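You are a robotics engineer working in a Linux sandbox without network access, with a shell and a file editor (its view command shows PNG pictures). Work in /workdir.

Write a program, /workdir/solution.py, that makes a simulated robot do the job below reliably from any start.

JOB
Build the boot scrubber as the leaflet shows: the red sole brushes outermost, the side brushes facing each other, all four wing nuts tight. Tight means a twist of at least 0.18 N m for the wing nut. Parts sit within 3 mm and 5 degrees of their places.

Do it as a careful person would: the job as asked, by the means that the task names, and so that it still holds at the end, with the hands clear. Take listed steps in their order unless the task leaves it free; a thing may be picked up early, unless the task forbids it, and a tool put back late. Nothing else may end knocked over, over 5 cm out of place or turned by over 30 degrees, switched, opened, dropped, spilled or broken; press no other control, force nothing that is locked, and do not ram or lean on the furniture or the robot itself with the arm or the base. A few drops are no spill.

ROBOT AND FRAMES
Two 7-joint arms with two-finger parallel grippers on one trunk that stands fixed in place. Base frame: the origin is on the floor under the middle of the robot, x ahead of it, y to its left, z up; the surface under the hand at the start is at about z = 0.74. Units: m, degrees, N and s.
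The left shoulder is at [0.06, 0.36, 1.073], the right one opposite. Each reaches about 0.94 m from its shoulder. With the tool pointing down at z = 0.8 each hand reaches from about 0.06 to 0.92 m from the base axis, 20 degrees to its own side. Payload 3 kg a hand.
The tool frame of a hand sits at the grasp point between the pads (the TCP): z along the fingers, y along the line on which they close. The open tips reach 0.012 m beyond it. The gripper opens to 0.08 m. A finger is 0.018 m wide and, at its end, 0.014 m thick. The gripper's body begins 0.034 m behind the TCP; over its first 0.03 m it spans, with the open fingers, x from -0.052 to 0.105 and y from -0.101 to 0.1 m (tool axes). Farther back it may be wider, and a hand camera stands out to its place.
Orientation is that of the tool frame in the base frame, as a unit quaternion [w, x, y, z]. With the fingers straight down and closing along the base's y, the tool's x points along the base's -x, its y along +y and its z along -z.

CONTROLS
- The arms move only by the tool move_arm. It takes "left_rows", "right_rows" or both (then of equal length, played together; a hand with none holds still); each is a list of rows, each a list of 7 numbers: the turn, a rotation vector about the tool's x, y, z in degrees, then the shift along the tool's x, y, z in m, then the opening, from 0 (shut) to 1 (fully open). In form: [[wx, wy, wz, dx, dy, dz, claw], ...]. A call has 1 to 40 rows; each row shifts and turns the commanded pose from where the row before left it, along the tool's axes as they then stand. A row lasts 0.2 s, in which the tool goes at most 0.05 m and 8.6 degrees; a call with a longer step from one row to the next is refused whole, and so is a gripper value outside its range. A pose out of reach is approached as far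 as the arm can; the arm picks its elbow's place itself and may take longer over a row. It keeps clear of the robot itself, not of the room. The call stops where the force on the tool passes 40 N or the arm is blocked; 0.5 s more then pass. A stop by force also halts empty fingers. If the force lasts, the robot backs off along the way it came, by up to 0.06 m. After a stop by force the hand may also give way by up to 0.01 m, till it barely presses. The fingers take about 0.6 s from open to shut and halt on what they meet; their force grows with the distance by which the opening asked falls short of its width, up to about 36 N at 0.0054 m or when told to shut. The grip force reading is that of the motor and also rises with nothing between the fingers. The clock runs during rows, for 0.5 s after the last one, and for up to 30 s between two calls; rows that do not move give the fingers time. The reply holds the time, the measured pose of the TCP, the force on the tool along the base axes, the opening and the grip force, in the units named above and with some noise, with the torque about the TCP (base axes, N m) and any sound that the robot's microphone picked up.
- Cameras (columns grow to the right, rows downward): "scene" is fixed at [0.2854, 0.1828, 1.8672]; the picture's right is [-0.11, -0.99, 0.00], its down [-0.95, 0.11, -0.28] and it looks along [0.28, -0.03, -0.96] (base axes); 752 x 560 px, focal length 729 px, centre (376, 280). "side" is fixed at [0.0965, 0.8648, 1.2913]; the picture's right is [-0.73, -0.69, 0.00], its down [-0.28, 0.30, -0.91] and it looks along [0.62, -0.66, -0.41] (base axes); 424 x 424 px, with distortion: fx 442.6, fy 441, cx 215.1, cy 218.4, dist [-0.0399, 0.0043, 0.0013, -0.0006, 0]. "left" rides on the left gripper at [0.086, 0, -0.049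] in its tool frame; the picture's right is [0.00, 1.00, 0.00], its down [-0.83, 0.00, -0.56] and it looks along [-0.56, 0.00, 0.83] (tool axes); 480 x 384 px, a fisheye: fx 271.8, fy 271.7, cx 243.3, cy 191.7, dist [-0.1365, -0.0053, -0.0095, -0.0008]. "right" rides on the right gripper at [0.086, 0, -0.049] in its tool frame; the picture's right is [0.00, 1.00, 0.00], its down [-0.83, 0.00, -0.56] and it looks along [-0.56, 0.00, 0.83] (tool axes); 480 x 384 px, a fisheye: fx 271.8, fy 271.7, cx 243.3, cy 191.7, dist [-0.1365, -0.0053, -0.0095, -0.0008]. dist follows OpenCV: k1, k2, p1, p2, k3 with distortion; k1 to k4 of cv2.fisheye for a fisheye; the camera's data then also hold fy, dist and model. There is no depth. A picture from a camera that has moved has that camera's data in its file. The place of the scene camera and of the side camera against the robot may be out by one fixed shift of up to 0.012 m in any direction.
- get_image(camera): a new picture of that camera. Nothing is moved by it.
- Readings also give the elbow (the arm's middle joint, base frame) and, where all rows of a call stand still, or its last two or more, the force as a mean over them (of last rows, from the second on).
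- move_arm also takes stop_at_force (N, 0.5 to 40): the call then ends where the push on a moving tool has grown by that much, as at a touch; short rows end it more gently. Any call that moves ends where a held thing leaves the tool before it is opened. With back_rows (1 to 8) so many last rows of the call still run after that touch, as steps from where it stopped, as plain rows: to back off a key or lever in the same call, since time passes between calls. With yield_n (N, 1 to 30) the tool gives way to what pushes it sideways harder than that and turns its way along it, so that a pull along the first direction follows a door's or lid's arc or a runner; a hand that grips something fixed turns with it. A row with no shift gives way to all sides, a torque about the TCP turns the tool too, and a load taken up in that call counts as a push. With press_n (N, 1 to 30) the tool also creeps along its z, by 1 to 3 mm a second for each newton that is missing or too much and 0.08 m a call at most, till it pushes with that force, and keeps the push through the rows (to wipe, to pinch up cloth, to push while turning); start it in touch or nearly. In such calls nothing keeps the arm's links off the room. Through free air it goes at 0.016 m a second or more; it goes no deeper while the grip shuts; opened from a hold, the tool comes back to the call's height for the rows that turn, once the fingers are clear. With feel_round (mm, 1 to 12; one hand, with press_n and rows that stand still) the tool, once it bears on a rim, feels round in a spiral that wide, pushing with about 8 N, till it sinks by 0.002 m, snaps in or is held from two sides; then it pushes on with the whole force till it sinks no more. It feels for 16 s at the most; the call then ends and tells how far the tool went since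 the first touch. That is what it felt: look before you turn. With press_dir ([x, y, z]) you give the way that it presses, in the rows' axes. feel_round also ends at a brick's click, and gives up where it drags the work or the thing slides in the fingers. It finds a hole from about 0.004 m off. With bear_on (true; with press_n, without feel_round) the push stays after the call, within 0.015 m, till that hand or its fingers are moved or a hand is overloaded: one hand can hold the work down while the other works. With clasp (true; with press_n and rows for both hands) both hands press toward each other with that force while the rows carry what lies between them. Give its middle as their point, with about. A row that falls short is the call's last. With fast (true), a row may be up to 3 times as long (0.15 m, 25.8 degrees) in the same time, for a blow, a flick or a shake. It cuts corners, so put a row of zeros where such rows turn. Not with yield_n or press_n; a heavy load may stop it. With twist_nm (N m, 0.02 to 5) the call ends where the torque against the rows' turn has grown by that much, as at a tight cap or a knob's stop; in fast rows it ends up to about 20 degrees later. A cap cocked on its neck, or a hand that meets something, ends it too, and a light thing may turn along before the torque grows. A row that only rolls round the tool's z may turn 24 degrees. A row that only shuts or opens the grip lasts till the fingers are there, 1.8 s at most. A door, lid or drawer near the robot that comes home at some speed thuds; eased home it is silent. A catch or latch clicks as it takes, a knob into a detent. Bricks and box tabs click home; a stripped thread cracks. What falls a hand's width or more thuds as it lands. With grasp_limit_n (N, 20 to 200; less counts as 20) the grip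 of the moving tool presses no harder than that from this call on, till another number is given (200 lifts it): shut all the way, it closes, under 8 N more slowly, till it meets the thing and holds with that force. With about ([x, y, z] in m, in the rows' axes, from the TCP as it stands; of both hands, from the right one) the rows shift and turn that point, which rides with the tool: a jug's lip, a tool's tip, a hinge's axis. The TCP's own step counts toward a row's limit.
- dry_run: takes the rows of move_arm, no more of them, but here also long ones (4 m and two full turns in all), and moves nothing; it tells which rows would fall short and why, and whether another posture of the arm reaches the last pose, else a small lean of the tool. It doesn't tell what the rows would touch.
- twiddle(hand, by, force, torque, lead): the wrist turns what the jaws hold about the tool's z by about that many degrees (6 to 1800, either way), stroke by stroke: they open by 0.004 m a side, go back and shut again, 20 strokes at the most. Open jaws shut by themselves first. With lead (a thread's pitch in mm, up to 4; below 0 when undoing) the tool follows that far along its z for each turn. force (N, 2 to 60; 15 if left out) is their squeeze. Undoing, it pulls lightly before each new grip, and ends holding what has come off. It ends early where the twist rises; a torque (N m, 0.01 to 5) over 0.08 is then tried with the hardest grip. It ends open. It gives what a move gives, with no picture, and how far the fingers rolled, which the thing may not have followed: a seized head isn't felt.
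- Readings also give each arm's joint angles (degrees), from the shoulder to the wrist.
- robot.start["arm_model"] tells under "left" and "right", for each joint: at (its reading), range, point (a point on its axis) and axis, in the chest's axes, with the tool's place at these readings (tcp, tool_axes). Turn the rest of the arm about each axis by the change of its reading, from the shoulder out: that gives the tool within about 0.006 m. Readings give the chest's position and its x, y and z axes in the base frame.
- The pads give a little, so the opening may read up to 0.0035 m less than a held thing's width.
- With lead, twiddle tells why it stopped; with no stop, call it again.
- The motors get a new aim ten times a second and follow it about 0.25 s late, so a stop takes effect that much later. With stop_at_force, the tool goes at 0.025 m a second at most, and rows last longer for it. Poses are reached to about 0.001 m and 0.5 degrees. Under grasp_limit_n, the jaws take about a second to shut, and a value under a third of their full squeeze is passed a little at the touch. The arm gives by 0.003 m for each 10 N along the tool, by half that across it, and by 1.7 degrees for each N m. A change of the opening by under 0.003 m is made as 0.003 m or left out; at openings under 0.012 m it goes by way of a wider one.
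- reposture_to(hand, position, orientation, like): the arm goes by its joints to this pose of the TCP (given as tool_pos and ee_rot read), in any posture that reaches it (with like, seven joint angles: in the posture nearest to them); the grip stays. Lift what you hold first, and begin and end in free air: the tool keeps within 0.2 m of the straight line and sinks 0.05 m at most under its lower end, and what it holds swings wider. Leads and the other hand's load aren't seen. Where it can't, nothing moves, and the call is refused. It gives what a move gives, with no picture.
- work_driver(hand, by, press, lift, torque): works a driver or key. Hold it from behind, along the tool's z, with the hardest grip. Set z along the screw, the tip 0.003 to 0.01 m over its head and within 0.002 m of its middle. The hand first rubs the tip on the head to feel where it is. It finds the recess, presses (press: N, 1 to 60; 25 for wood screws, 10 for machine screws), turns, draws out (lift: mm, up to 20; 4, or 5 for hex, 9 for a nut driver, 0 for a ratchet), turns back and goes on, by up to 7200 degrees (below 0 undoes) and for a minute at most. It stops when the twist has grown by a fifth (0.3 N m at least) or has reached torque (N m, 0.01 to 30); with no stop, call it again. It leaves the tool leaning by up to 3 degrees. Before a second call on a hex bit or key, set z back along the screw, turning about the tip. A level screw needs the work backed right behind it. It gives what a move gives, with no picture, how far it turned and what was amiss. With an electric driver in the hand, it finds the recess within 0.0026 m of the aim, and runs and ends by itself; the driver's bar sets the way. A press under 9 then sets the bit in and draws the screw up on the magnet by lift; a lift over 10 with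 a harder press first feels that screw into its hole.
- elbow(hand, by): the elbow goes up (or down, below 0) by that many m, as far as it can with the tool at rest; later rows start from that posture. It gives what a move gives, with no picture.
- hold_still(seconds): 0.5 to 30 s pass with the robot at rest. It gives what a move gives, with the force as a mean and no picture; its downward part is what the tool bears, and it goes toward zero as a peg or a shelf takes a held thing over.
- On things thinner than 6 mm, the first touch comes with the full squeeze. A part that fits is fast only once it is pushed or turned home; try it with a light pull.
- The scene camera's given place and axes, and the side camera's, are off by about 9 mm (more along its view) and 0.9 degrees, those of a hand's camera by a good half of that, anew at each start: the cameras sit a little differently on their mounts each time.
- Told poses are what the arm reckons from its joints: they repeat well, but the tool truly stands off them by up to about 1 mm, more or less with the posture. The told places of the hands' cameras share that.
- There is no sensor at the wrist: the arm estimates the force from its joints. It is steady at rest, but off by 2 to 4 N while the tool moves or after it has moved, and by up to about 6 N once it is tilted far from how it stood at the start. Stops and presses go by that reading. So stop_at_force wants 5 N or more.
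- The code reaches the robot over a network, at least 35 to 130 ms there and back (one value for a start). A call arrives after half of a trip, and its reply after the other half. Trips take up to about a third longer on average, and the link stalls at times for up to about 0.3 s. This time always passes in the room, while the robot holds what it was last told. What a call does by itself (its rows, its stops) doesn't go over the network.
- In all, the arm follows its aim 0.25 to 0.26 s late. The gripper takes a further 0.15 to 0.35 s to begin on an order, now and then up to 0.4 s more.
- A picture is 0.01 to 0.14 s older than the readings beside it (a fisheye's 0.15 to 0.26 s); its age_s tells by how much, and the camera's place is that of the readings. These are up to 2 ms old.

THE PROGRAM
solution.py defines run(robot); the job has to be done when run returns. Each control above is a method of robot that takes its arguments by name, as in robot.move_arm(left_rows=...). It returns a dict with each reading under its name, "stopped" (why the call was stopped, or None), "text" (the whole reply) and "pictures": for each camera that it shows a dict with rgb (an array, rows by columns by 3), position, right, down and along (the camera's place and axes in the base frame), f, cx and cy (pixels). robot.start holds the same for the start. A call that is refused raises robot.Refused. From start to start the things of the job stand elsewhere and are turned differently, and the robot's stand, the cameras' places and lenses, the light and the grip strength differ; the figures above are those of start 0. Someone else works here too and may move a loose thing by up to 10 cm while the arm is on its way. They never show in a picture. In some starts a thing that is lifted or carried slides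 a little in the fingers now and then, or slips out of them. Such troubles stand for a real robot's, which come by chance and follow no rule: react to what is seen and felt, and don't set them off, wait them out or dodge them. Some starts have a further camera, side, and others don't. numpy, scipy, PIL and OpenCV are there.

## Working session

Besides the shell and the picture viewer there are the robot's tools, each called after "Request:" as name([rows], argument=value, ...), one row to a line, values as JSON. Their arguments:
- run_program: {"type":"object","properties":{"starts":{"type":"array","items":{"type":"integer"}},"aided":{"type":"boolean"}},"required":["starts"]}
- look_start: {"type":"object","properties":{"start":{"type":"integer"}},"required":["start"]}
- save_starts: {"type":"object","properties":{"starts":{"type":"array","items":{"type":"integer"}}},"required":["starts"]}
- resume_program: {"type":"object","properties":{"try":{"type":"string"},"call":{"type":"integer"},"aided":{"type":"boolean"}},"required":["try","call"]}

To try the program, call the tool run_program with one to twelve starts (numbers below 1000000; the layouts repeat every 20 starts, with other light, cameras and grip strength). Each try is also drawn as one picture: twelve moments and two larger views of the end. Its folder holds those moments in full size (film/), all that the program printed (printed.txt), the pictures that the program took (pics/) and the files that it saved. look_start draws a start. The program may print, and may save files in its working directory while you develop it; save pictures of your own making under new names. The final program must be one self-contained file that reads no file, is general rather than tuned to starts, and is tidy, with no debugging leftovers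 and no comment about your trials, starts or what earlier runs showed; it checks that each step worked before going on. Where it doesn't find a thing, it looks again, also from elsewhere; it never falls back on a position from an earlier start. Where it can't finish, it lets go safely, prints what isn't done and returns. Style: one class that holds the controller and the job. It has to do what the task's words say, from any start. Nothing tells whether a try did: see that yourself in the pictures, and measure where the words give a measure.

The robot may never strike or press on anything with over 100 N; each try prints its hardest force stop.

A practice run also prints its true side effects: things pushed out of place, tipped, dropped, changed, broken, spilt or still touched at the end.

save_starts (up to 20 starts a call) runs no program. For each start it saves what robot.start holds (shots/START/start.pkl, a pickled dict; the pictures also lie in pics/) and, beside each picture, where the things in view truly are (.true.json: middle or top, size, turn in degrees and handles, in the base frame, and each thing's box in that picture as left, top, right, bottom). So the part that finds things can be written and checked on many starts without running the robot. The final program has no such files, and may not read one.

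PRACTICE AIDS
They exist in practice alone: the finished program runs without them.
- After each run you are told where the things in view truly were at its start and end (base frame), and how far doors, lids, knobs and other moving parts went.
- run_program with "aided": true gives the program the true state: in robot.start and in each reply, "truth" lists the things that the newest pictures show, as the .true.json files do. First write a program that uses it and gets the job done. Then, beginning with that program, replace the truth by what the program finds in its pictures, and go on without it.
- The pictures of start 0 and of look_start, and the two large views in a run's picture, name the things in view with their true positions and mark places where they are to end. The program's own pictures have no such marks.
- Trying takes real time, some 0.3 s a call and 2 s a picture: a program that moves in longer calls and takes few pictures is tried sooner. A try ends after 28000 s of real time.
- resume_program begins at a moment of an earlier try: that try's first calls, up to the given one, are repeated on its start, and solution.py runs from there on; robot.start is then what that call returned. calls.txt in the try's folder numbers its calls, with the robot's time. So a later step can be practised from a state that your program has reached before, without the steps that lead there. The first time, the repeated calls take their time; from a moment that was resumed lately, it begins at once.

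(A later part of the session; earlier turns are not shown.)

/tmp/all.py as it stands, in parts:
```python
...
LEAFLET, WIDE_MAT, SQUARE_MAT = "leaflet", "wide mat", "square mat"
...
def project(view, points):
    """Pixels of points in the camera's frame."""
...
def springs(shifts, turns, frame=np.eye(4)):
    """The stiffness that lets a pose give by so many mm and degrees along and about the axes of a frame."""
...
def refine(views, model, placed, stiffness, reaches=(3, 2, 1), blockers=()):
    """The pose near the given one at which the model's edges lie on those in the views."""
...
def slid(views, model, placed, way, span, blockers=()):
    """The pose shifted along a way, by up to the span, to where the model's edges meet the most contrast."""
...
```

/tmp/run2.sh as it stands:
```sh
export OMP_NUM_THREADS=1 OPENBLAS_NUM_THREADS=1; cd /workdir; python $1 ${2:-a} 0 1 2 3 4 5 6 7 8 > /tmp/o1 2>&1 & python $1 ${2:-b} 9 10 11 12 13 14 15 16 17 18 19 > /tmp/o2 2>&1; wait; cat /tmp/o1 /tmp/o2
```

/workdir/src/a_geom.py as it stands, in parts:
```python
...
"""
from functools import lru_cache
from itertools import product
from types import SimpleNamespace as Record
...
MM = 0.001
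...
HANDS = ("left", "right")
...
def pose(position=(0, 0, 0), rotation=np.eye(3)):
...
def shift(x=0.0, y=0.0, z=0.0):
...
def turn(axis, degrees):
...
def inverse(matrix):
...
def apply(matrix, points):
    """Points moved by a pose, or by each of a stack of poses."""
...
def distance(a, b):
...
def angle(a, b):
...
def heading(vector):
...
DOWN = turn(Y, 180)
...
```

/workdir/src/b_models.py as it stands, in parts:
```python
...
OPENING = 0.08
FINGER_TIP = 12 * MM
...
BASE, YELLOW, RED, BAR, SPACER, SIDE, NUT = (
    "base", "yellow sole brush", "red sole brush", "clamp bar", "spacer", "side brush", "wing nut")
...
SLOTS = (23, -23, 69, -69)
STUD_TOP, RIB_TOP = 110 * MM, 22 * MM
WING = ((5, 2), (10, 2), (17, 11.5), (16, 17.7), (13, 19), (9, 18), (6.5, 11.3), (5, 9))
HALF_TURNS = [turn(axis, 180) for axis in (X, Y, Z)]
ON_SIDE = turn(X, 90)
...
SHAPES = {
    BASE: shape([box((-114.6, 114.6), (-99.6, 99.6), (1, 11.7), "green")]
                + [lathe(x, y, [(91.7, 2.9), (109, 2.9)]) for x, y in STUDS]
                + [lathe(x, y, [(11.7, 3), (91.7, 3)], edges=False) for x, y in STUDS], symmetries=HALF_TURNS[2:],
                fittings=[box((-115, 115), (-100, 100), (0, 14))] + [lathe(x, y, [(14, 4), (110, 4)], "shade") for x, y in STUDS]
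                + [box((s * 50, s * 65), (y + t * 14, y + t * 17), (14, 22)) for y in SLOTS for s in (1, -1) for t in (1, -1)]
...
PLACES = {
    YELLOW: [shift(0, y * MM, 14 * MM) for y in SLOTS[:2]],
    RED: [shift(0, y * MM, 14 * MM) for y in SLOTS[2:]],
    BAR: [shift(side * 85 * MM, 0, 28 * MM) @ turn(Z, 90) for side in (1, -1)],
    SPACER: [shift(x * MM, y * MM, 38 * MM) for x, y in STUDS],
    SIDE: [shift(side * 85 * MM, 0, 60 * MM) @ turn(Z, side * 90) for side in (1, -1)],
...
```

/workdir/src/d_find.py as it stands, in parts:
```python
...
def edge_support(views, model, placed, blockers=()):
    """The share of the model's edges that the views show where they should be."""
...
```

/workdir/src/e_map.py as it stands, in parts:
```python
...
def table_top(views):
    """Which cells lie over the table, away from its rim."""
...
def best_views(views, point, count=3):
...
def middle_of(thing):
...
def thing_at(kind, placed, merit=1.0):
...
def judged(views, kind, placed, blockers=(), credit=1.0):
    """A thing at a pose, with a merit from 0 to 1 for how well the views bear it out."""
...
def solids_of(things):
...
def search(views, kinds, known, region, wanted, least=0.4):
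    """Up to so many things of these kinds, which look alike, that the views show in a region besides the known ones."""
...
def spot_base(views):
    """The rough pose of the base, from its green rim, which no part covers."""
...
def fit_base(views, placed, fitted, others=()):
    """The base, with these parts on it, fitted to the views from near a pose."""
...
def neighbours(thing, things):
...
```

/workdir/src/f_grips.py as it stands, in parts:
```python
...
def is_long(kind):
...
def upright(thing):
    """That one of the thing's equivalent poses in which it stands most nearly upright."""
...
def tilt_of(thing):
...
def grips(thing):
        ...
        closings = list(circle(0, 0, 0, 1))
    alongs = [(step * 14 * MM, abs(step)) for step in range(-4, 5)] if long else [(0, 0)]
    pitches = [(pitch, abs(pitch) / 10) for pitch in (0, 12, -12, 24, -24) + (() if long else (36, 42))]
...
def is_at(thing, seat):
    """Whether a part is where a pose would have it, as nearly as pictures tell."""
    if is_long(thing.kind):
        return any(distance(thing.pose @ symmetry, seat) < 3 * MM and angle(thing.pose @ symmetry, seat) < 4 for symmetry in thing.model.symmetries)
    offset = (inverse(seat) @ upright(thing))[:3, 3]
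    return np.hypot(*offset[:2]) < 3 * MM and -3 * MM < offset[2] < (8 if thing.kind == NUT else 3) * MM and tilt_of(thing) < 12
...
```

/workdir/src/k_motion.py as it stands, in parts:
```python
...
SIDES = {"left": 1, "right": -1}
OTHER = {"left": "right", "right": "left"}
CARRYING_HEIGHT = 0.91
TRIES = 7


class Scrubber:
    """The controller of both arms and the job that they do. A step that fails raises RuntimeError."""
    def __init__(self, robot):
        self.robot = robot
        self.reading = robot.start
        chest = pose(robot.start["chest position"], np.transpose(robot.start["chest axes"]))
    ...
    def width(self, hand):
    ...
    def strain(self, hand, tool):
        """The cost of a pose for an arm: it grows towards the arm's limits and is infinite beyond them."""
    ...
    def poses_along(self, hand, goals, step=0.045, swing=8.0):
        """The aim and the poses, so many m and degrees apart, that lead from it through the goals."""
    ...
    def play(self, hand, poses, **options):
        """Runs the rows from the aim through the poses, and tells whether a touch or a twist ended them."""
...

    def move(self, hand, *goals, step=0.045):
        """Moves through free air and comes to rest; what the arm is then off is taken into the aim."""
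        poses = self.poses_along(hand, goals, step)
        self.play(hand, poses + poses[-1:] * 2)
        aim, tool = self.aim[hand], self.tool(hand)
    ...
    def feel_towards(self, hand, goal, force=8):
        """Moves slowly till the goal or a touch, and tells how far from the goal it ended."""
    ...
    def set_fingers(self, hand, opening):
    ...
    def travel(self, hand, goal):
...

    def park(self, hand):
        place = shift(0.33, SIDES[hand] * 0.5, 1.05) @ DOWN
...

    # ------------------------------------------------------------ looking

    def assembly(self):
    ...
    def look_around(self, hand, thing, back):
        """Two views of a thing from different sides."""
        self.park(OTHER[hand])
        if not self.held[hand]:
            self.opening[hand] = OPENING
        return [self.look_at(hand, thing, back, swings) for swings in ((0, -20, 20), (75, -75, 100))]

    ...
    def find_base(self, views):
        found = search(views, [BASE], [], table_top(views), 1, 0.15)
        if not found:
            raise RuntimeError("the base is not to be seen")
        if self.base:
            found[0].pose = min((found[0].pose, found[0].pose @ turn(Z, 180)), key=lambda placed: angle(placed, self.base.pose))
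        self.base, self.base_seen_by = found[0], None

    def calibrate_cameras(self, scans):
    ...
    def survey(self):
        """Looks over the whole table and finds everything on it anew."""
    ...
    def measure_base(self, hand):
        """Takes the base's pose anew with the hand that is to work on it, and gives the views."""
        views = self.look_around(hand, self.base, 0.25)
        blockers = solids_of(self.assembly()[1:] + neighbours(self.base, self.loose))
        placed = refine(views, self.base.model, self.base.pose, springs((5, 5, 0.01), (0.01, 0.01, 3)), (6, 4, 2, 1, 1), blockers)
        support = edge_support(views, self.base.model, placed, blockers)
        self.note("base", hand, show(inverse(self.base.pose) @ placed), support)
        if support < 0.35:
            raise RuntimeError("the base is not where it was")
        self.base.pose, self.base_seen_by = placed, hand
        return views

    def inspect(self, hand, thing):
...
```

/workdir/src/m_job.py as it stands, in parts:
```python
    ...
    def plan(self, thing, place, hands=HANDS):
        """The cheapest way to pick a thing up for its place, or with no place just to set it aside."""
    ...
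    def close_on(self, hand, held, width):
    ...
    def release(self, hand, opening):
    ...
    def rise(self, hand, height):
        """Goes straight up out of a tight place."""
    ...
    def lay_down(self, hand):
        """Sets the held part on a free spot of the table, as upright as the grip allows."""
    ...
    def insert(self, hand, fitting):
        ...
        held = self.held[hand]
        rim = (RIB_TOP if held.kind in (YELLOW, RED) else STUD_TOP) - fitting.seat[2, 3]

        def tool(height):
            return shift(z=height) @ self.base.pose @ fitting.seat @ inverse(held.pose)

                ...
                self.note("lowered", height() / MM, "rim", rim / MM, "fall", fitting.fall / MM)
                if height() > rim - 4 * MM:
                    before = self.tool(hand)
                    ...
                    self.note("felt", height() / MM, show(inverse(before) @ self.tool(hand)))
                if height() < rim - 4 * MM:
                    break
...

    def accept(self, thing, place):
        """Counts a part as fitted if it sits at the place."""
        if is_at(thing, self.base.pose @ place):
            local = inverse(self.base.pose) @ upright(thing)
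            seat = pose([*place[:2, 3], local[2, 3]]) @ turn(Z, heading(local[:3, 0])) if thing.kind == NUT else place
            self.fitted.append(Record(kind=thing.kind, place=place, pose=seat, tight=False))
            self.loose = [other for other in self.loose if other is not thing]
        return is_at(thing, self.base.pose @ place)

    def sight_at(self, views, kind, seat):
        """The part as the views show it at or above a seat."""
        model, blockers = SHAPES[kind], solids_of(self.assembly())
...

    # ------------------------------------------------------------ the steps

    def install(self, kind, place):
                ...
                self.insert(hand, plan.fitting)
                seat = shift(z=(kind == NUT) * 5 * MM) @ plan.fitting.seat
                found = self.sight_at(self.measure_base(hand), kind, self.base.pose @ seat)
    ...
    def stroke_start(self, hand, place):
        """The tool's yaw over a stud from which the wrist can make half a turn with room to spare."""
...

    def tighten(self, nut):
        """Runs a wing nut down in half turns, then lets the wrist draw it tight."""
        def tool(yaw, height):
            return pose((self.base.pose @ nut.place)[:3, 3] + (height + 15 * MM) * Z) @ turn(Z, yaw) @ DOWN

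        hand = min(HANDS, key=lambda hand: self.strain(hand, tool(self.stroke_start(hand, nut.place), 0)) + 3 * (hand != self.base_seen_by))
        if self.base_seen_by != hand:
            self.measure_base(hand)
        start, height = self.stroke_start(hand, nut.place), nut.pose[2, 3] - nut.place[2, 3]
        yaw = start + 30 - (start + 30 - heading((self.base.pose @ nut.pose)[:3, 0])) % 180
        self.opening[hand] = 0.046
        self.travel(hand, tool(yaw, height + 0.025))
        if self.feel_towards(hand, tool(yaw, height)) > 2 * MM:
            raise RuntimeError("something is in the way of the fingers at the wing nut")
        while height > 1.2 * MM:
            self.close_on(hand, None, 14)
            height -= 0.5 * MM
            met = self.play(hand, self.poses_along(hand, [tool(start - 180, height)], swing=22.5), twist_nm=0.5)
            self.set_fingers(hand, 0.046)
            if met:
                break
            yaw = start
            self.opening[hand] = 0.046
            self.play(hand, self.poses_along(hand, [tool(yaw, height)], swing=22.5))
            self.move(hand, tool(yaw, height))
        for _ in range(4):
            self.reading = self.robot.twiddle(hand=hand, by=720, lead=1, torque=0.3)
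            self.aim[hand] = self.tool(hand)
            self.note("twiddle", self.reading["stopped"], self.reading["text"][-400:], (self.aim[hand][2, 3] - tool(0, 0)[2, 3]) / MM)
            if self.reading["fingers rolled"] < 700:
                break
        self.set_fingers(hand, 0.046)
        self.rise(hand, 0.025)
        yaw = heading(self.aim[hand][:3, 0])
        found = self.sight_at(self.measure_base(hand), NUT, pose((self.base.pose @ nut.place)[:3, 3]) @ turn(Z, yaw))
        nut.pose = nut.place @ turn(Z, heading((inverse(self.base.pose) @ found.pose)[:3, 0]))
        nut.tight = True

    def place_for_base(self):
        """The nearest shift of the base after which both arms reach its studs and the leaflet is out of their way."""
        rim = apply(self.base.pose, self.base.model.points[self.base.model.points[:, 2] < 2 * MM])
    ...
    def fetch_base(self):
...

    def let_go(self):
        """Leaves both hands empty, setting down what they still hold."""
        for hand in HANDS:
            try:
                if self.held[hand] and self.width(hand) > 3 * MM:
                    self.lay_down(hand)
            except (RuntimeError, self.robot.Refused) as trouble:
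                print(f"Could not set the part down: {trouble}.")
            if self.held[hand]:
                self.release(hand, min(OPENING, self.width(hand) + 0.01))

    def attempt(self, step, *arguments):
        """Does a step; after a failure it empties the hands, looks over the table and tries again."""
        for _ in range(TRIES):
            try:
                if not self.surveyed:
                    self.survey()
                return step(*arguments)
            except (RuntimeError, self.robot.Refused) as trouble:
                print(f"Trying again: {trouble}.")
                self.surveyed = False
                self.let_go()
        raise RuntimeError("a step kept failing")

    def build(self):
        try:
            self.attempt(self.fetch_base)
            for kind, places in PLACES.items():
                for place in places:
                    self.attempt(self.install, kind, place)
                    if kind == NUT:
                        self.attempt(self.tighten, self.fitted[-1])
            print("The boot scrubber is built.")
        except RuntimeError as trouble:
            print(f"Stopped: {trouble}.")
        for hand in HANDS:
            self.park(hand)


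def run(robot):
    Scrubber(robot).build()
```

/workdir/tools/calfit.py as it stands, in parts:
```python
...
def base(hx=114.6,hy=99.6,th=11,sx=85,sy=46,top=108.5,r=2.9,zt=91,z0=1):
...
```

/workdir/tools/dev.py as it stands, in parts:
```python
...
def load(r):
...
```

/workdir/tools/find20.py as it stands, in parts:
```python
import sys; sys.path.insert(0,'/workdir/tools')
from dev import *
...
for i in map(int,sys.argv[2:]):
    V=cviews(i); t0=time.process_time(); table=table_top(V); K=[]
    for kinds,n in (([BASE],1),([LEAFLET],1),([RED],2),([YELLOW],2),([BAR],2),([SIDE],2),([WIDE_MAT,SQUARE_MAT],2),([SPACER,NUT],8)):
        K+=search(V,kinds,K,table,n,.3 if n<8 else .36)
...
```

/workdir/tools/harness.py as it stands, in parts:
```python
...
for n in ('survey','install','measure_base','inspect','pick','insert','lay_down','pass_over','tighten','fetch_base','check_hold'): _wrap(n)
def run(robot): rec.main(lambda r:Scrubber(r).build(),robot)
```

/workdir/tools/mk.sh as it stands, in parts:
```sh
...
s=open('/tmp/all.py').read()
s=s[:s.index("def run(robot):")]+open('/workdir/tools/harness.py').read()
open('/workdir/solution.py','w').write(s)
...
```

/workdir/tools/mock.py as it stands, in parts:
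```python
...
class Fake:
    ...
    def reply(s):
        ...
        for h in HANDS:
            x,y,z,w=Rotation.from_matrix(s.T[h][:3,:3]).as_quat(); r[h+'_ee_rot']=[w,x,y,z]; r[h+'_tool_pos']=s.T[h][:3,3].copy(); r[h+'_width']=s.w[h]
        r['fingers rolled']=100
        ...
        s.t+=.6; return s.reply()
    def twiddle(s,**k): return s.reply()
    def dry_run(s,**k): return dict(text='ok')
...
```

```bash
cd /workdir; python - <<'E'
def sub(p,*pairs):
    p='/workdir/'+p; s=open(p).read()
    for a,b in pairs:
        assert s.count(a)==1,(p,a,s.count(a)); s=s.replace(a,b)
    open(p,'w').write(s)
open('/workdir/tools/ed.py','w').write('''def sub(p,*pairs):
    p='/workdir/'+p; s=open(p).read()
    for a,b in pairs:
        assert s.count(a)==1,(p,a,s.count(a)); s=s.replace(a,b)
    open(p,'w').write(s)
def between(p,a,b,new):
    p='/workdir/'+p; s=open(p).read(); assert s.count(a)==1,a; i=s.index(a); j=s.index(b,i) if b else len(s)
    open(p,'w').write(s[:i]+new+s[j:])
''')
exec(open('/workdir/tools/ed.py').read())
sub('src/a_geom.py',("from functools import lru_cache\n","from contextlib import suppress\nfrom functools import lru_cache, partial\n"))
sub('src/f_grips.py',
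("""[(step * 14 * MM, abs(step)) for step in range(-4, 5)]""","""[(step * 14 * MM, max(step, -3 * step)) for step in range(-4, 5)]"""),
("""        return any(distance(thing.pose @ symmetry, seat) < 3 * MM and angle(thing.pose @ symmetry, seat) < 4 for symmetry in thing.model.symmetries)
""","""        corners = thing.model.solids[0].corners
        return any(np.abs(apply(inverse(seat) @ thing.pose @ symmetry, corners) - corners).max() < 4 * MM for symmetry in thing.model.symmetries)
"""))
sub('src/k_motion.py',
("TRIES = 7\n","PARKED_JOINTS = [-27, -30, 0, 155, 0, 60, -27]\nAROUND_WINGS = 0.046\nTIGHT = 0.3\nTRIES = 8\n"),
("""        self.robot = robot
""","""        self.robot, self.troubles = robot, (RuntimeError, robot.Refused)
"""))
between('src/k_motion.py',"    def park(self, hand):","    # ------------------------------------------------------------ looking",'''    def winding(self, hand):
        """How far the shoulder has wound up, in degrees."""
        return abs(self.reading[hand + "_joint angles"][2])

    def park(self, hand):
        """Takes a hand out of the way and unwinds its shoulder there."""
        place = shift(0.33, SIDES[hand] * 0.5, 1.05) @ DOWN
        if distance(self.aim[hand], place) > 0.02:
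            self.travel(hand, place)
        if self.winding(hand) > 15:
            with suppress(self.robot.Refused):
                self.reading = self.robot.reposture_to(hand=hand, position=self.reading[hand + "_tool_pos"],
                                                       orientation=self.reading[hand + "_ee_rot"], like=PARKED_JOINTS)
                self.aim[hand] = self.tool(hand)

    def get_ready(self, hand):
        """Makes room for a hand to work, with its arm unwound and its fingers, if they are empty, out of its camera's way."""
        self.park(OTHER[hand])
        if self.winding(hand) > 40:
            self.park(hand)
        if not self.held[hand]:
            self.opening[hand] = OPENING

''')
sub('src/k_motion.py',
("""        self.park(OTHER[hand])
        if not self.held[hand]:
            self.opening[hand] = OPENING
        return [self.look_at""","""        self.get_ready(hand)
        return [self.look_at"""),
("""        self.park(OTHER[hand])
        self.opening[hand], views = OPENING, []
""","""        self.get_ready(hand)
        views = []
"""),
("""        found = search(views, [BASE], [], table_top(views), 1, 0.15)
        if not found:
            raise RuntimeError("the base is not to be seen")
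        if self.base:
            found[0].pose = min((found[0].pose, found[0].pose @ turn(Z, 180)), key=lambda placed: angle(placed, self.base.pose))
        self.base, self.base_seen_by = found[0], None
""","""        spot = spot_base(views)
        if self.base and angle(spot, self.base.pose) > 90:
            spot = spot @ turn(Z, 180)
        found = fit_base(views, spot, self.fitted)
        if found.merit < 0.25:
            raise RuntimeError("the base is not to be seen")
        self.base, self.base_seen_by = found, None
"""),
("""            self.park(OTHER[hand])
            views = scans""","""            self.get_ready(hand)
            views = scans"""),
("""        blockers = solids_of(self.assembly()[1:] + neighbours(self.base, self.loose))
        placed = refine(views, self.base.model, self.base.pose, springs((5, 5, 0.01), (0.01, 0.01, 3)), (6, 4, 2, 1, 1), blockers)
        support = edge_support(views, self.base.model, placed, blockers)
        self.note("base", hand, show(inverse(self.base.pose) @ placed), support)
        if support < 0.35:
            raise RuntimeError("the base is not where it was")
        self.base.pose, self.base_seen_by = placed, hand
        return views
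""","""        found = fit_base(views, self.base.pose, self.fitted, neighbours(self.base, self.loose))
        self.note("base", hand, show(inverse(self.base.pose) @ found.pose), found.merit)
        if found.merit < 0.35:
            raise RuntimeError("the base is not where it was")
        self.base, self.base_seen_by = found, hand
        if all(part.kind in (YELLOW, RED) for part in self.fitted):
            self.check_sole_brushes(views)
        return views

    def sight_at(self, views, kind, seat):
        \"\"\"The part as the views show it at or above a seat.\"\"\"
        model, blockers = SHAPES[kind], solids_of(thing for thing in self.assembly() if distance(thing.pose, seat) > 7 * MM)
        stiffness = springs((2, 2, 4), (1, 2, 2) if is_long(kind) else (1, 1, 15), seat)
        starts = (seat, slid(views, model, shift(z=0.01) @ seat, Z, 0.014, blockers))
        fits = [judged(views, kind, refine(views, model, start, stiffness, (3, 2, 1, 1), blockers), blockers, credit)
                for start, credit in zip(starts, (1, 0.9))]
        self.note("sight", kind, *[(round(f.merit, 2), show(inverse(seat) @ f.pose)) for f in fits])
        return max(fits, key=merit_of)

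    def check_sole_brushes(self, views):
        \"\"\"Makes sure that the sole brushes, which nothing holds down yet, are still in their slots.\"\"\"
        for part in self.fitted:
            found = self.sight_at(views, part.kind, self.base.pose @ part.pose)
            if found.merit < 0.3 or not is_at(found, self.base.pose @ part.place):
                self.fitted = [other for other in self.fitted if other is not part]
                raise RuntimeError(f"a {part.kind} has left its slot")
"""))
between('src/m_job.py',"    def accept(self, thing, place):","    # ------------------------------------------------------------ the steps",'''    def accept(self, thing, place):
        """Counts a part as fitted if it sits at the place, and tells whether it does."""
        if not is_at(thing, self.base.pose @ place):
            return False
        local = inverse(place) @ inverse(self.base.pose) @ upright(thing)
        seat = place @ shift(z=min(local[2, 3], THREAD)) @ turn(Z, heading(local[:3, 0])) if thing.kind == NUT else place
        self.fitted.append(Record(kind=thing.kind, place=place, pose=seat, tightened=0))
        self.loose = [other for other in self.loose if other is not thing]
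        return True

''')
sub('src/b_models.py',("STUD_TOP, RIB_TOP = 110 * MM, 22 * MM\n","STUD_TOP, RIB_TOP = 110 * MM, 22 * MM\nTHREAD, PITCH = 5 * MM, 1 * MM  # how far a wing nut runs freely on its stud, and how far in a turn\n"))
sub('src/m_job.py',
("seat = shift(z=(kind == NUT) * 5 * MM) @ plan.fitting.seat","seat = shift(z=(kind == NUT) * THREAD) @ plan.fitting.seat"),
("""- fitting.seat[2, 3]

""","""- fitting.seat[2, 3]
        entered = max(rim - 8 * MM, (rim + fitting.fall) / 2)

"""),
("if height() > rim - 4 * MM:","if height() > entered:"),("if height() < rim - 4 * MM:","if height() < entered:"))
between('src/m_job.py',"    def tighten(self, nut):","    def place_for_base(self):",'''    def tighten(self, nut):
        """Runs a wing nut down in half turns, then lets the wrist draw it tight."""
        def tool(yaw):
            return pose((self.base.pose @ nut.pose)[:3, 3] + (FINGER_TIP + 4 * MM) * Z) @ turn(Z, yaw) @ DOWN

        def wound_back():
            return tool(start + 30 - (start + 30 - heading((self.base.pose @ nut.pose)[:3, 0])) % 180)

        def follow_fingers(fall):
            height, yaw = max(0, nut.pose[2, 3] - nut.place[2, 3] - fall), heading((inverse(self.base.pose) @ self.aim[hand])[:3, 0])
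            nut.pose = nut.place @ shift(z=height) @ turn(Z, yaw)
            self.set_fingers(hand, AROUND_WINGS)

        hand = min(HANDS, key=lambda hand: self.strain(hand, tool(self.stroke_start(hand, nut.place))) + 3 * (hand != self.base_seen_by))
        self.get_ready(hand)
        if self.base_seen_by != hand:
            self.measure_base(hand)
        start = self.stroke_start(hand, nut.place)
        self.opening[hand] = AROUND_WINGS
        self.travel(hand, shift(z=0.025) @ wound_back())
        if self.feel_towards(hand, wound_back()) > 2 * MM:
            raise RuntimeError("something is in the way of the fingers at the wing nut")
        while nut.pose[2, 3] > nut.place[2, 3] + PITCH / 4:
            self.close_on(hand, None, 14)
            met = self.play(hand, self.poses_along(hand, [shift(z=-PITCH / 2) @ tool(start - 180)], swing=22.5), twist_nm=0.5)
            follow_fingers(THREAD if met else PITCH / 2)
            self.move(hand, wound_back(), swing=22.5)
        for _ in range(8):
            self.reading = self.robot.twiddle(hand=hand, by=720, lead=PITCH / MM, torque=TIGHT)
            self.aim[hand], tight = self.tool(hand), "torque asked for" in (self.reading["stopped"] or "")
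            self.note("twiddle", self.reading["stopped"], self.reading["fingers rolled"], self.reading["strokes"])
            follow_fingers(THREAD)
            if tight:
                break
            self.move(hand, wound_back(), swing=22.5)
        self.rise(hand, 0.025)
        views = self.measure_base(hand)
        found = max((self.sight_at(views, NUT, self.base.pose @ nut.pose @ turn(Z, yaw)) for yaw in (0, 20, 40, -20)), key=merit_of)
        local = inverse(nut.place) @ inverse(self.base.pose) @ found.pose
        nut.pose = nut.place @ turn(Z, heading(local[:3, 0]))
        if not tight or local[2, 3] > 3.5 * MM:
            raise RuntimeError("a wing nut is not tight")
        nut.tightened += 1

''')
between('src/m_job.py',"    def let_go(self):",None,'''    def let_go(self):
        """Leaves both hands empty and above everything, setting down what they still hold."""
        for hand in HANDS:
            if self.held[hand] and self.width(hand) > 3 * MM:
                with suppress(*self.troubles):
                    self.lay_down(hand)
            with suppress(*self.troubles):
                if self.held[hand]:
                    self.release(hand, min(OPENING, self.width(hand) + 0.01))
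                if self.aim[hand][2, 3] < CARRYING_HEIGHT - 0.01:
                    self.move(hand, shift(z=CARRYING_HEIGHT - self.aim[hand][2, 3]) @ self.aim[hand], step=0.02)

    def steps_left(self):
        """The leaflet's steps that are still to do, in their order: what each is, and what does it."""
        steps = []
        for kind, places in PLACES.items():
            for place in places:
                part = next((part for part in self.fitted if part.place is place), None)
                if not part:
                    steps.append((f"fit a {kind}", partial(self.install, kind, place)))
                if kind == NUT and not (part and part.tightened):
                    steps.append((f"tighten a {kind}", partial(self.tighten, part)))
        return steps + [(f"check that a {NUT} has stayed tight", partial(self.tighten, part))
                        for part in self.fitted if part.kind == NUT and part.tightened < 2]

    def build(self):
        """Works through the steps; after a failure it empties the hands, looks over the table and tries again."""
        failures = 0
        for _ in range(12 * TRIES):
            try:
                if not self.surveyed:
                    self.survey()
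                if not self.fitted:
                    self.fetch_base()
                self.steps_left()[0][1]()
                failures = 0
            except self.troubles as trouble:
                print(f"Could not {self.steps_left()[0][0]}: {trouble}.")
                failures, self.surveyed = failures + 1, False
                self.let_go()
            if failures == TRIES or not self.steps_left():
                break
        for hand in HANDS:
            with suppress(*self.troubles):
                self.park(hand)
        undone = [name for name, _ in self.steps_left()]
        print(f"Not done: {', '.join(undone)}." if undone else "The boot scrubber is built.")


def run(robot):
    Scrubber(robot).build()
''')
sub('src/k_motion.py',("def move(self, hand, *goals, step=0.045):","def move(self, hand, *goals, **pace):"),("poses = self.poses_along(hand, goals, step)\n","poses = self.poses_along(hand, goals, **pace)\n"))
E
grep -n "is self.base\|is not thing" src/*.py | cut -c1-150; sed -i 's/(\[BASE\],1),(\[LEAFLET\]/([LEAFLET]/; s/table=table_top(V); K=\[\]/table=table_top(V); K=[fit_base(V,spot_base(V),[])]; K[0].colour=K[0].edges=K[0].merit/' tools/find20.py; bash /tmp/run2.sh tools/find20.py
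```

```text
src/e_map.py:246:    return [other for other in things if other is not thing and distance(other.pose, thing.pose) < 0.25]
src/k_motion.py:215:        blockers = [] if thing is self.base else solids_of(neighbours(thing, self.things()))
src/m_job.py:123:        self.loose = [other for other in self.loose if other is not thing]
src/m_job.py:263:        self.loose = [other for other in self.loose if other is not thing]
0 10.8s 20      []
1 11.5s 20      [('yellow', [2.0, -0.0, 4.0], 3)]
2 10.6s 20      []
3 10.3s 20 wi55/29     []
4 10.4s 20      []
5 10.7s 20      [('yellow', [3.0, 2.0, -9.0], 79)]
6 10.7s 20      []
7 10.5s 20      []
8 11.1s 20 wi59/42     []
9 11.4s 20 wi41/35     []
10 11.9s 20      []
11 11.8s 20      []
12 12.5s 20      []
13 10.6s 20      []
14 10.5s 20      [('yellow', [3.0, 1.0, -2.0], 7)]
15 10.4s 20      [('yellow', [0.0, -1.0, 4.0], 4)]
16 11.5s 20 wi56/33 wi48/44     [('yellow', [-3.0, 1.0, 2.0], 7), ('wing n', [3.0, 4.0, 2.0], 137)]
17 10.8s 20 wi64/30     []
18 11.6s 20      []
19 15.0s 19      []
```

```bash
cd /workdir; python - <<'E'
exec(open('/workdir/tools/ed.py').read())
sub('tools/harness.py',("def run(robot): rec.main(lambda r:Scrubber(r).build(),robot)",'''def nut_truth(s,hand):
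    t=s.robot.r.get_image(camera=hand).get('truth') or []; p=s.tool(hand)[:3,3]
    return [(x['centre'],x['yaw'],x['foot_top_z']) for x in t if x['name']=='wing nut' and np.linalg.norm(x['centre']-p)<.04]
def _note2(self,*a):
    if a[0]=='twiddle' and 'truth' in self.robot.start: a=(*a,nut_truth(self,min(HANDS,key=lambda h:self.aim[h][2,3])))
    _note(self,*a)
Scrubber.note=_note2
def probe(s):
    for nut in [p for p in s.fitted if p.kind==NUT][:2]:
        hand=s.base_seen_by; start=s.stroke_start(hand,nut.place)
        tool=lambda yaw:pose((s.base.pose@nut.pose)[:3,3]+16*MM*Z)@turn(Z,yaw)@DOWN
        yaw=start+30-(start+30-heading((s.base.pose@nut.pose)[:3,0]))%180
        s.opening[hand]=.046; s.travel(hand,shift(z=.025)@tool(yaw)); s.feel_towards(hand,tool(yaw)); s.note('probe',nut_truth(s,hand))
        for k in range(1,8):
            s.set_fingers(hand,0); s.move(hand,tool(yaw-10*k)); a=s.robot.hold_still(seconds=1); s.set_fingers(hand,.046); b=s.robot.hold_still(seconds=1)
            d=a[hand+'_ft_torque'][2]-b[hand+'_ft_torque'][2]
            s.note('probe',k,d,a[hand+'_width'],nut_truth(s,hand))
            if abs(d)>.33: break
        s.rise(hand,.025); s.measure_base(hand)
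    for hand in HANDS: s.park(hand)
def job(r):
    s=Scrubber(r); s.build()
    if PROBE and not s.steps_left(): probe(s)
PROBE=True
def run(robot): rec.main(job,robot)'''))
sub('tools/mock.py',("r[h+'_width']=s.w[h]","r[h+'_width']=s.w[h]; r[h+'_joint angles']=[0]*7"),("def twiddle(s,**k): return s.reply()","def twiddle(s,**k): return dict(s.reply(),stopped='torque asked for',strokes=1)"))
E
bash /tmp/run2.sh tools/mock.py q; cat tools/mk.sh
```

```text
The boot scrubber is built.
0 cpu 40 sim 1354 [-70.  -0.   0.]|yeL 1/0|yeL 43/10*|PASS|yeR 7/1|reL 10/6|reL 7/1|clR 6/1|clR 7/1|spL 3/0|spL 3/0|spL 3/0|spL 47/2*|spL 35/3*|spL 3/0|SIR 2/0|SIR 4/1|wiR 7/1|wiR 35/4*|wiL 5/1|wiR 35/4*|wiR 4/1|wiR 46/1*|wiR 36/6*|wiR 4/1
The boot scrubber is built.
1 cpu 42 sim 1344 [-200.   -0.    |yeL 2/0|yeL 12/1|reL 9/2|reL 9/2|clR 5/1|clR 7/1|spR 3/0|spL 3/0|spL 37/3*|spR 5/0|spL 37/5*|spL 3/0|SIR 1/0|SIR 5/0|wiR 5/1|wiR 46/1*|wiL 42/3*|wiL 4/1|wiR 51/3*|wiR 35/4*|wiR 4/1|ASIDE0|wiR 75/10*|wiR 35/4*|wiR 4/1
The boot scrubber is built.
2 cpu 33 sim 1152 [ 0. -0.  0.] rv|yeL 2/0|yeL 7/1|reL 8/2|reL 7/1|clR 5/1|clR 7/1|spL 3/0|spL 3/0|spL 4/0|spL 37/3*|spL 4/0|SIR 1/0|SIR 1/0|wiR 5/1|wiR 5/1|wiR 35/4*|wiR 4/1|wiR 35/4*|wiR 4/1
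Could not fit a wing nut: no hand gets at the wing nut.
resurvey
3 cpu 55 sim 1058 [-40.  -0.   0.]|yeL 4/2|yeR 11/3|reL 7/1|reL 9/3|clR 5/1|ASIDE1|clR 5/1|spL 3/0|spL 3/0|spL 3/0|spL 35/5*|spL 3/0|SIR 1/0|SIR 1/0|wiR 5/1|wiR 35/4*|wiL 5/1|wiR 35/4*|wiR 4/1|ASIDE0|PUSH inf None
The boot scrubber is built.
4 cpu 36 sim 1123 [-30.  -0.   0.]|yeL 1/0|yeL 29/13|reL 7/1|reL 7/1|clR 5/1|clR 8/1|spL 3/0|spL 3/0|spL 3/0|spL 3/0|SIR 1/0|SIR 4/0|wiR 4/1|wiR 5/1|wiR 4/1|wiR 46/1*|wiR 36/6*|wiL 5/1
The boot scrubber is built.
5 cpu 39 sim 1354 [-20.  -0.   0.]|yeL 1/0|yeL 34/3*|PASS|yeR 7/1|reL 8/2|reL 7/1|clR 5/1|clR 7/1|spL 3/0|spL 3/0|spR 4/0|spL 36/3*|spL 4/0|SIR 1/0|SIR 1/0|wiR 35/4*|wiR 4/1|wiR 37/6*|wiR 4/1|wiR 41/2*|wiR 4/1|wiR 46/1*|wiR 35/4*|wiR 4/1
The boot scrubber is built.
6 cpu 41 sim 1290 [-60. -20.   0.]|yeL 2/1|yeL 9/3|reL 9/3|reL 7/1|clR 5/1|clR 7/2|spL 3/0|spL 35/5*|spL 3/0|spL 35/3*|spL 3/0|spL 38/5*|spL 3/0|SIR 1/0|SIR 1/0|ASIDE1|wiR 5/1|wiR 35/4*|wiR 5/1|wiR 35/4*|wiR 4/1|wiR 35/4*|wiR 4/1
The boot scrubber is built.
7 cpu 61 sim 1202 [ 0. -0.  0.] rv|yeL 1/0|yeL 8/2|reL 7/1|reL 8/2|clR 5/1|ASIDE1|clR 5/1|spL 3/0|spL 3/0|spL 3/0|spL 4/0|SIR 1/0|SIL 1/0|wiR 5/1|wiR 35/4*|wiR 5/1|wiR 35/4*|wiR 4/1|wiR 37/6*|wiR 4/1
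The boot scrubber is built.
8 cpu 40 sim 1258 [-60. -20.   0.]|yeL 1/0|yeL 34/3*|PASS|yeR 7/1|reL 9/3|reL 7/1|clR 5/1|clR 7/1|spL 3/0|spL 3/0|spR 5/2|spL 6/1|SIR 1/0|SIR 4/2|wiR 4/1|wiR 9/1|wiR 35/4*|wiR 4/1|wiR 53/4*|wiR 35/4*|wiR 4/1
The boot scrubber is built.
9 cpu 26 sim 1107 [-100.   -0.    |yeL 1/0|yeL 8/2|reL 8/1|reL 8/2|clR 5/1|clR 7/1|spL 3/0|spL 3/0|spL 3/0|spL 3/0|SIR 1/0|SIR 4/0|wiR 4/1|wiR 5/1|wiR 4/1|wiR 35/4*|wiL 5/1
The boot scrubber is built.
10 cpu 30 sim 1139 [-70.  -0.   0.]|yeL 1/0|yeL 7/1|reL 8/2|reL 7/1|clR 5/1|clR 7/1|spL 3/0|spL 3/0|spL 3/0|spL 5/1|SIR 1/0|SIR 3/0|wiR 4/1|wiR 5/1|wiR 35/4*|wiR 4/1|wiR 35/4*|wiR 4/1
The boot scrubber is built.
11 cpu 28 sim 1116 [-40.  -0.   0.]|yeL 1/0|yeL 8/2|reL 7/1|reL 8/2|clR 5/1|clR 7/1|spL 3/0|spL 3/0|spL 3/0|spL 3/0|SIR 3/0|SIR 1/0|wiR 5/1|wiR 4/1|wiR 6/1|wiR 35/4*|wiR 4/1
The boot scrubber is built.
12 cpu 36 sim 1203 [-40.  10.   0.]|yeL 1/0|yeL 7/1|reL 7/1|reL 7/1|clR 5/1|clR 7/1|spL 3/0|spL 3/0|spL 3/0|spL 5/2|SIR 3/0|SIR 1/0|wiR 4/1|wiR 36/4*|wiR 4/1|wiR 37/6*|wiR 4/1|wiR 46/1*|wiR 36/6*|wiR 4/1
The boot scrubber is built.
13 cpu 38 sim 1118 [ 0. -0.  0.] rv|yeL 2/0|yeL 10/6|reL 7/1|reL 9/3|clR 5/1|clR 7/1|spL 3/0|spL 3/0|spL 4/0|spL 5/2|SIR 1/0|SIR 1/0|wiR 5/1|wiR 5/1|wiR 39/4*|wiR 4/1|wiR 40/3*|wiR 4/1
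The boot scrubber is built.
14 cpu 38 sim 1225 [-50.  -0.   0.]|yeL 1/0|yeL 7/1|reL 14/6|reL 7/1|clR 5/1|clR 7/1|spL 3/0|spL 3/0|spL 3/0|spL 36/3*|spL 3/0|SIR 1/0|SIR 1/0|wiR 5/1|wiR 35/4*|wiL 5/1|wiR 35/4*|wiR 4/1|wiR 36/4*|wiR 4/1
The boot scrubber is built.
15 cpu 37 sim 1296 [-70.  -0.   0.]|yeL 1/0|yeL 7/1|reL 7/1|reL 7/1|clL 5/1|clR 7/1|spL 3/0|spL 3/0|spL 36/3*|spL 3/0|spL 36/4*|spL 3/0|SIR 2/0|SIR 1/0|wiR 35/4*|wiL 5/1|wiR 35/4*|wiL 5/1|wiR 37/4*|wiR 4/1|wiR 43/3*|wiR 4/1
The boot scrubber is built.
16 cpu 33 sim 1192 [-40.  -0.   0.]|yeL 2/0|yeL 7/1|reL 8/2|reL 7/1|clR 5/1|clR 7/1|spL 3/0|spL 3/0|spR 4/0|spL 4/0|SIR 1/0|SIR 2/0|wiR 4/1|wiR 29/1*|wiR 8/1|wiR 31/6*|wiR 8/1|wiR 35/4*|wiR 4/1
Could not fit a wing nut: no hand gets at the wing nut.
resurvey
17 cpu 41 sim 1029 [ 0. -0.  0.] rv|yeL 2/0|yeL 7/1|reL 7/1|reL 7/1|clR 5/1|clR 7/1|spL 3/0|spL 3/0|spL 5/1|spL 35/3*|spL 4/0|SIR 6/0|SIR 1/0|wiR 37/6*|wiR 4/1|wiR 37/6*|wiR 4/1|wiR 39/6*|wiR 4/1|ASIDE0|PUSH 2 [-0.5  -0.87  0.  ]|ASIDE0|PUSH 23 [ 0.26 -0.97  0.  ]|ASIDE0|PUSH inf None
The boot scrubber is built.
18 cpu 38 sim 1166 [-10.  -0.   0.]|yeL 1/0|yeL 8/2|reL 7/1|reL 8/1|clR 5/1|clR 7/2|spL 3/0|spR 4/0|spL 3/0|spL 5/1|SIR 3/0|SIR 3/0|wiR 4/1|wiR 35/4*|wiR 4/1|wiR 36/6*|wiR 4/1|wiR 39/3*|wiR 4/1
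The boot scrubber is built.
19 cpu 34 sim 1185 [-50.  -0.   0.]|yeL 1/0|yeL 8/2|reL 7/1|reL 9/2|clR 5/1|clR 7/1|spL 3/0|spL 3/0|spL 4/0|spL 35/3*|spR 5/0|SIR 1/0|SIR 2/0|ASIDE1|wiR 4/1|wiR 35/4*|wiR 4/1|wiR 35/4*|wiR 4/1|ADD|wiR 4/1
# builds the development solution.py: a frozen copy of src with the recorder
cd /workdir; cat src/[a-z]_*.py > /tmp/all.py
python - <<'P'
s=open('/tmp/all.py').read()
s=s[:s.index("def run(robot):")]+open('/workdir/tools/harness.py').read()
open('/workdir/solution.py','w').write(s)
P
python -c "import ast;ast.parse(open('/workdir/solution.py').read())" && wc -l solution.py
```

```bash
cd /workdir; bash tools/mk.sh; cat > /tmp/a.py <<'E'
exec(open('/workdir/tools/dev.py').read())
ims=[]
for i in (3,17,1,16):
    K=[thing_at(k,T,m) for k,T,m in pickle.load(open(f'v/found{i}.pkl','rb'))]; V=cviews(i)
    t=min([t for t in K if t.kind==NUT],key=lambda t:t.merit); c=middle_of(t)
    print(i,c,show(t.pose),tilt_of(t),t.merit,[x for x in truth_of(i) if np.linalg.norm(x['centre']-c)<.02])
    VV=cviews(i,None); b=best_views(VV,c,2)
    for v in b:
        p=project(v,apply(inverse(v.camera),c[None]))[0]
        im=overlay(v,[(o.model,o.pose) for o in K if o.kind!=LEAFLET],5,gain=1.4); ims.append(cv2.getRectSubPix(im,(400,400),tuple(map(float,(p*5).round()))))
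cv2.imwrite('/workdir/v/a.png',grid(ims,4))
E
python /tmp/a.py
```

```text
1790 solution.py
3 [ 0.85 -0.2   0.75] [ 852.38 -196.64  740.  ] rv [  0.    -0.   142.23] 0.00011480636792709944 0.3968592882156372 []
17 [ 0.7  -0.46  0.75] [ 696.67 -468.56  747.56] rv [ 51.53 113.48 128.26] 88.35034565351788 0.5304645180702209 []
1 [ 0.67 -0.52  0.75] [ 660.62 -519.56  747.86] rv [79.21 76.46 98.23] 91.52119140569343 0.5198897391557693 [{'name': 'wing nut', 'centre': [0.669, -0.516, 0.747], 'size': [0.034, 0.014, 0.019], 'yaw': 110.0, 'tilt': 90, 'foot_top_z': [0.735, 0.76]}]
16 [ 0.56 -0.51  0.75] [ 559.41 -511.35  740.  ] rv [  0.     0.   154.13] 0.00011462845226219627 0.42727842926979065 [{'name': 'wing nut', 'centre': [0.556, -0.515, 0.748], 'size': [0.034, 0.014, 0.019], 'yaw': -31.0, 'tilt': 137, 'foot_top_z': [0.736, 0.76]}]
```

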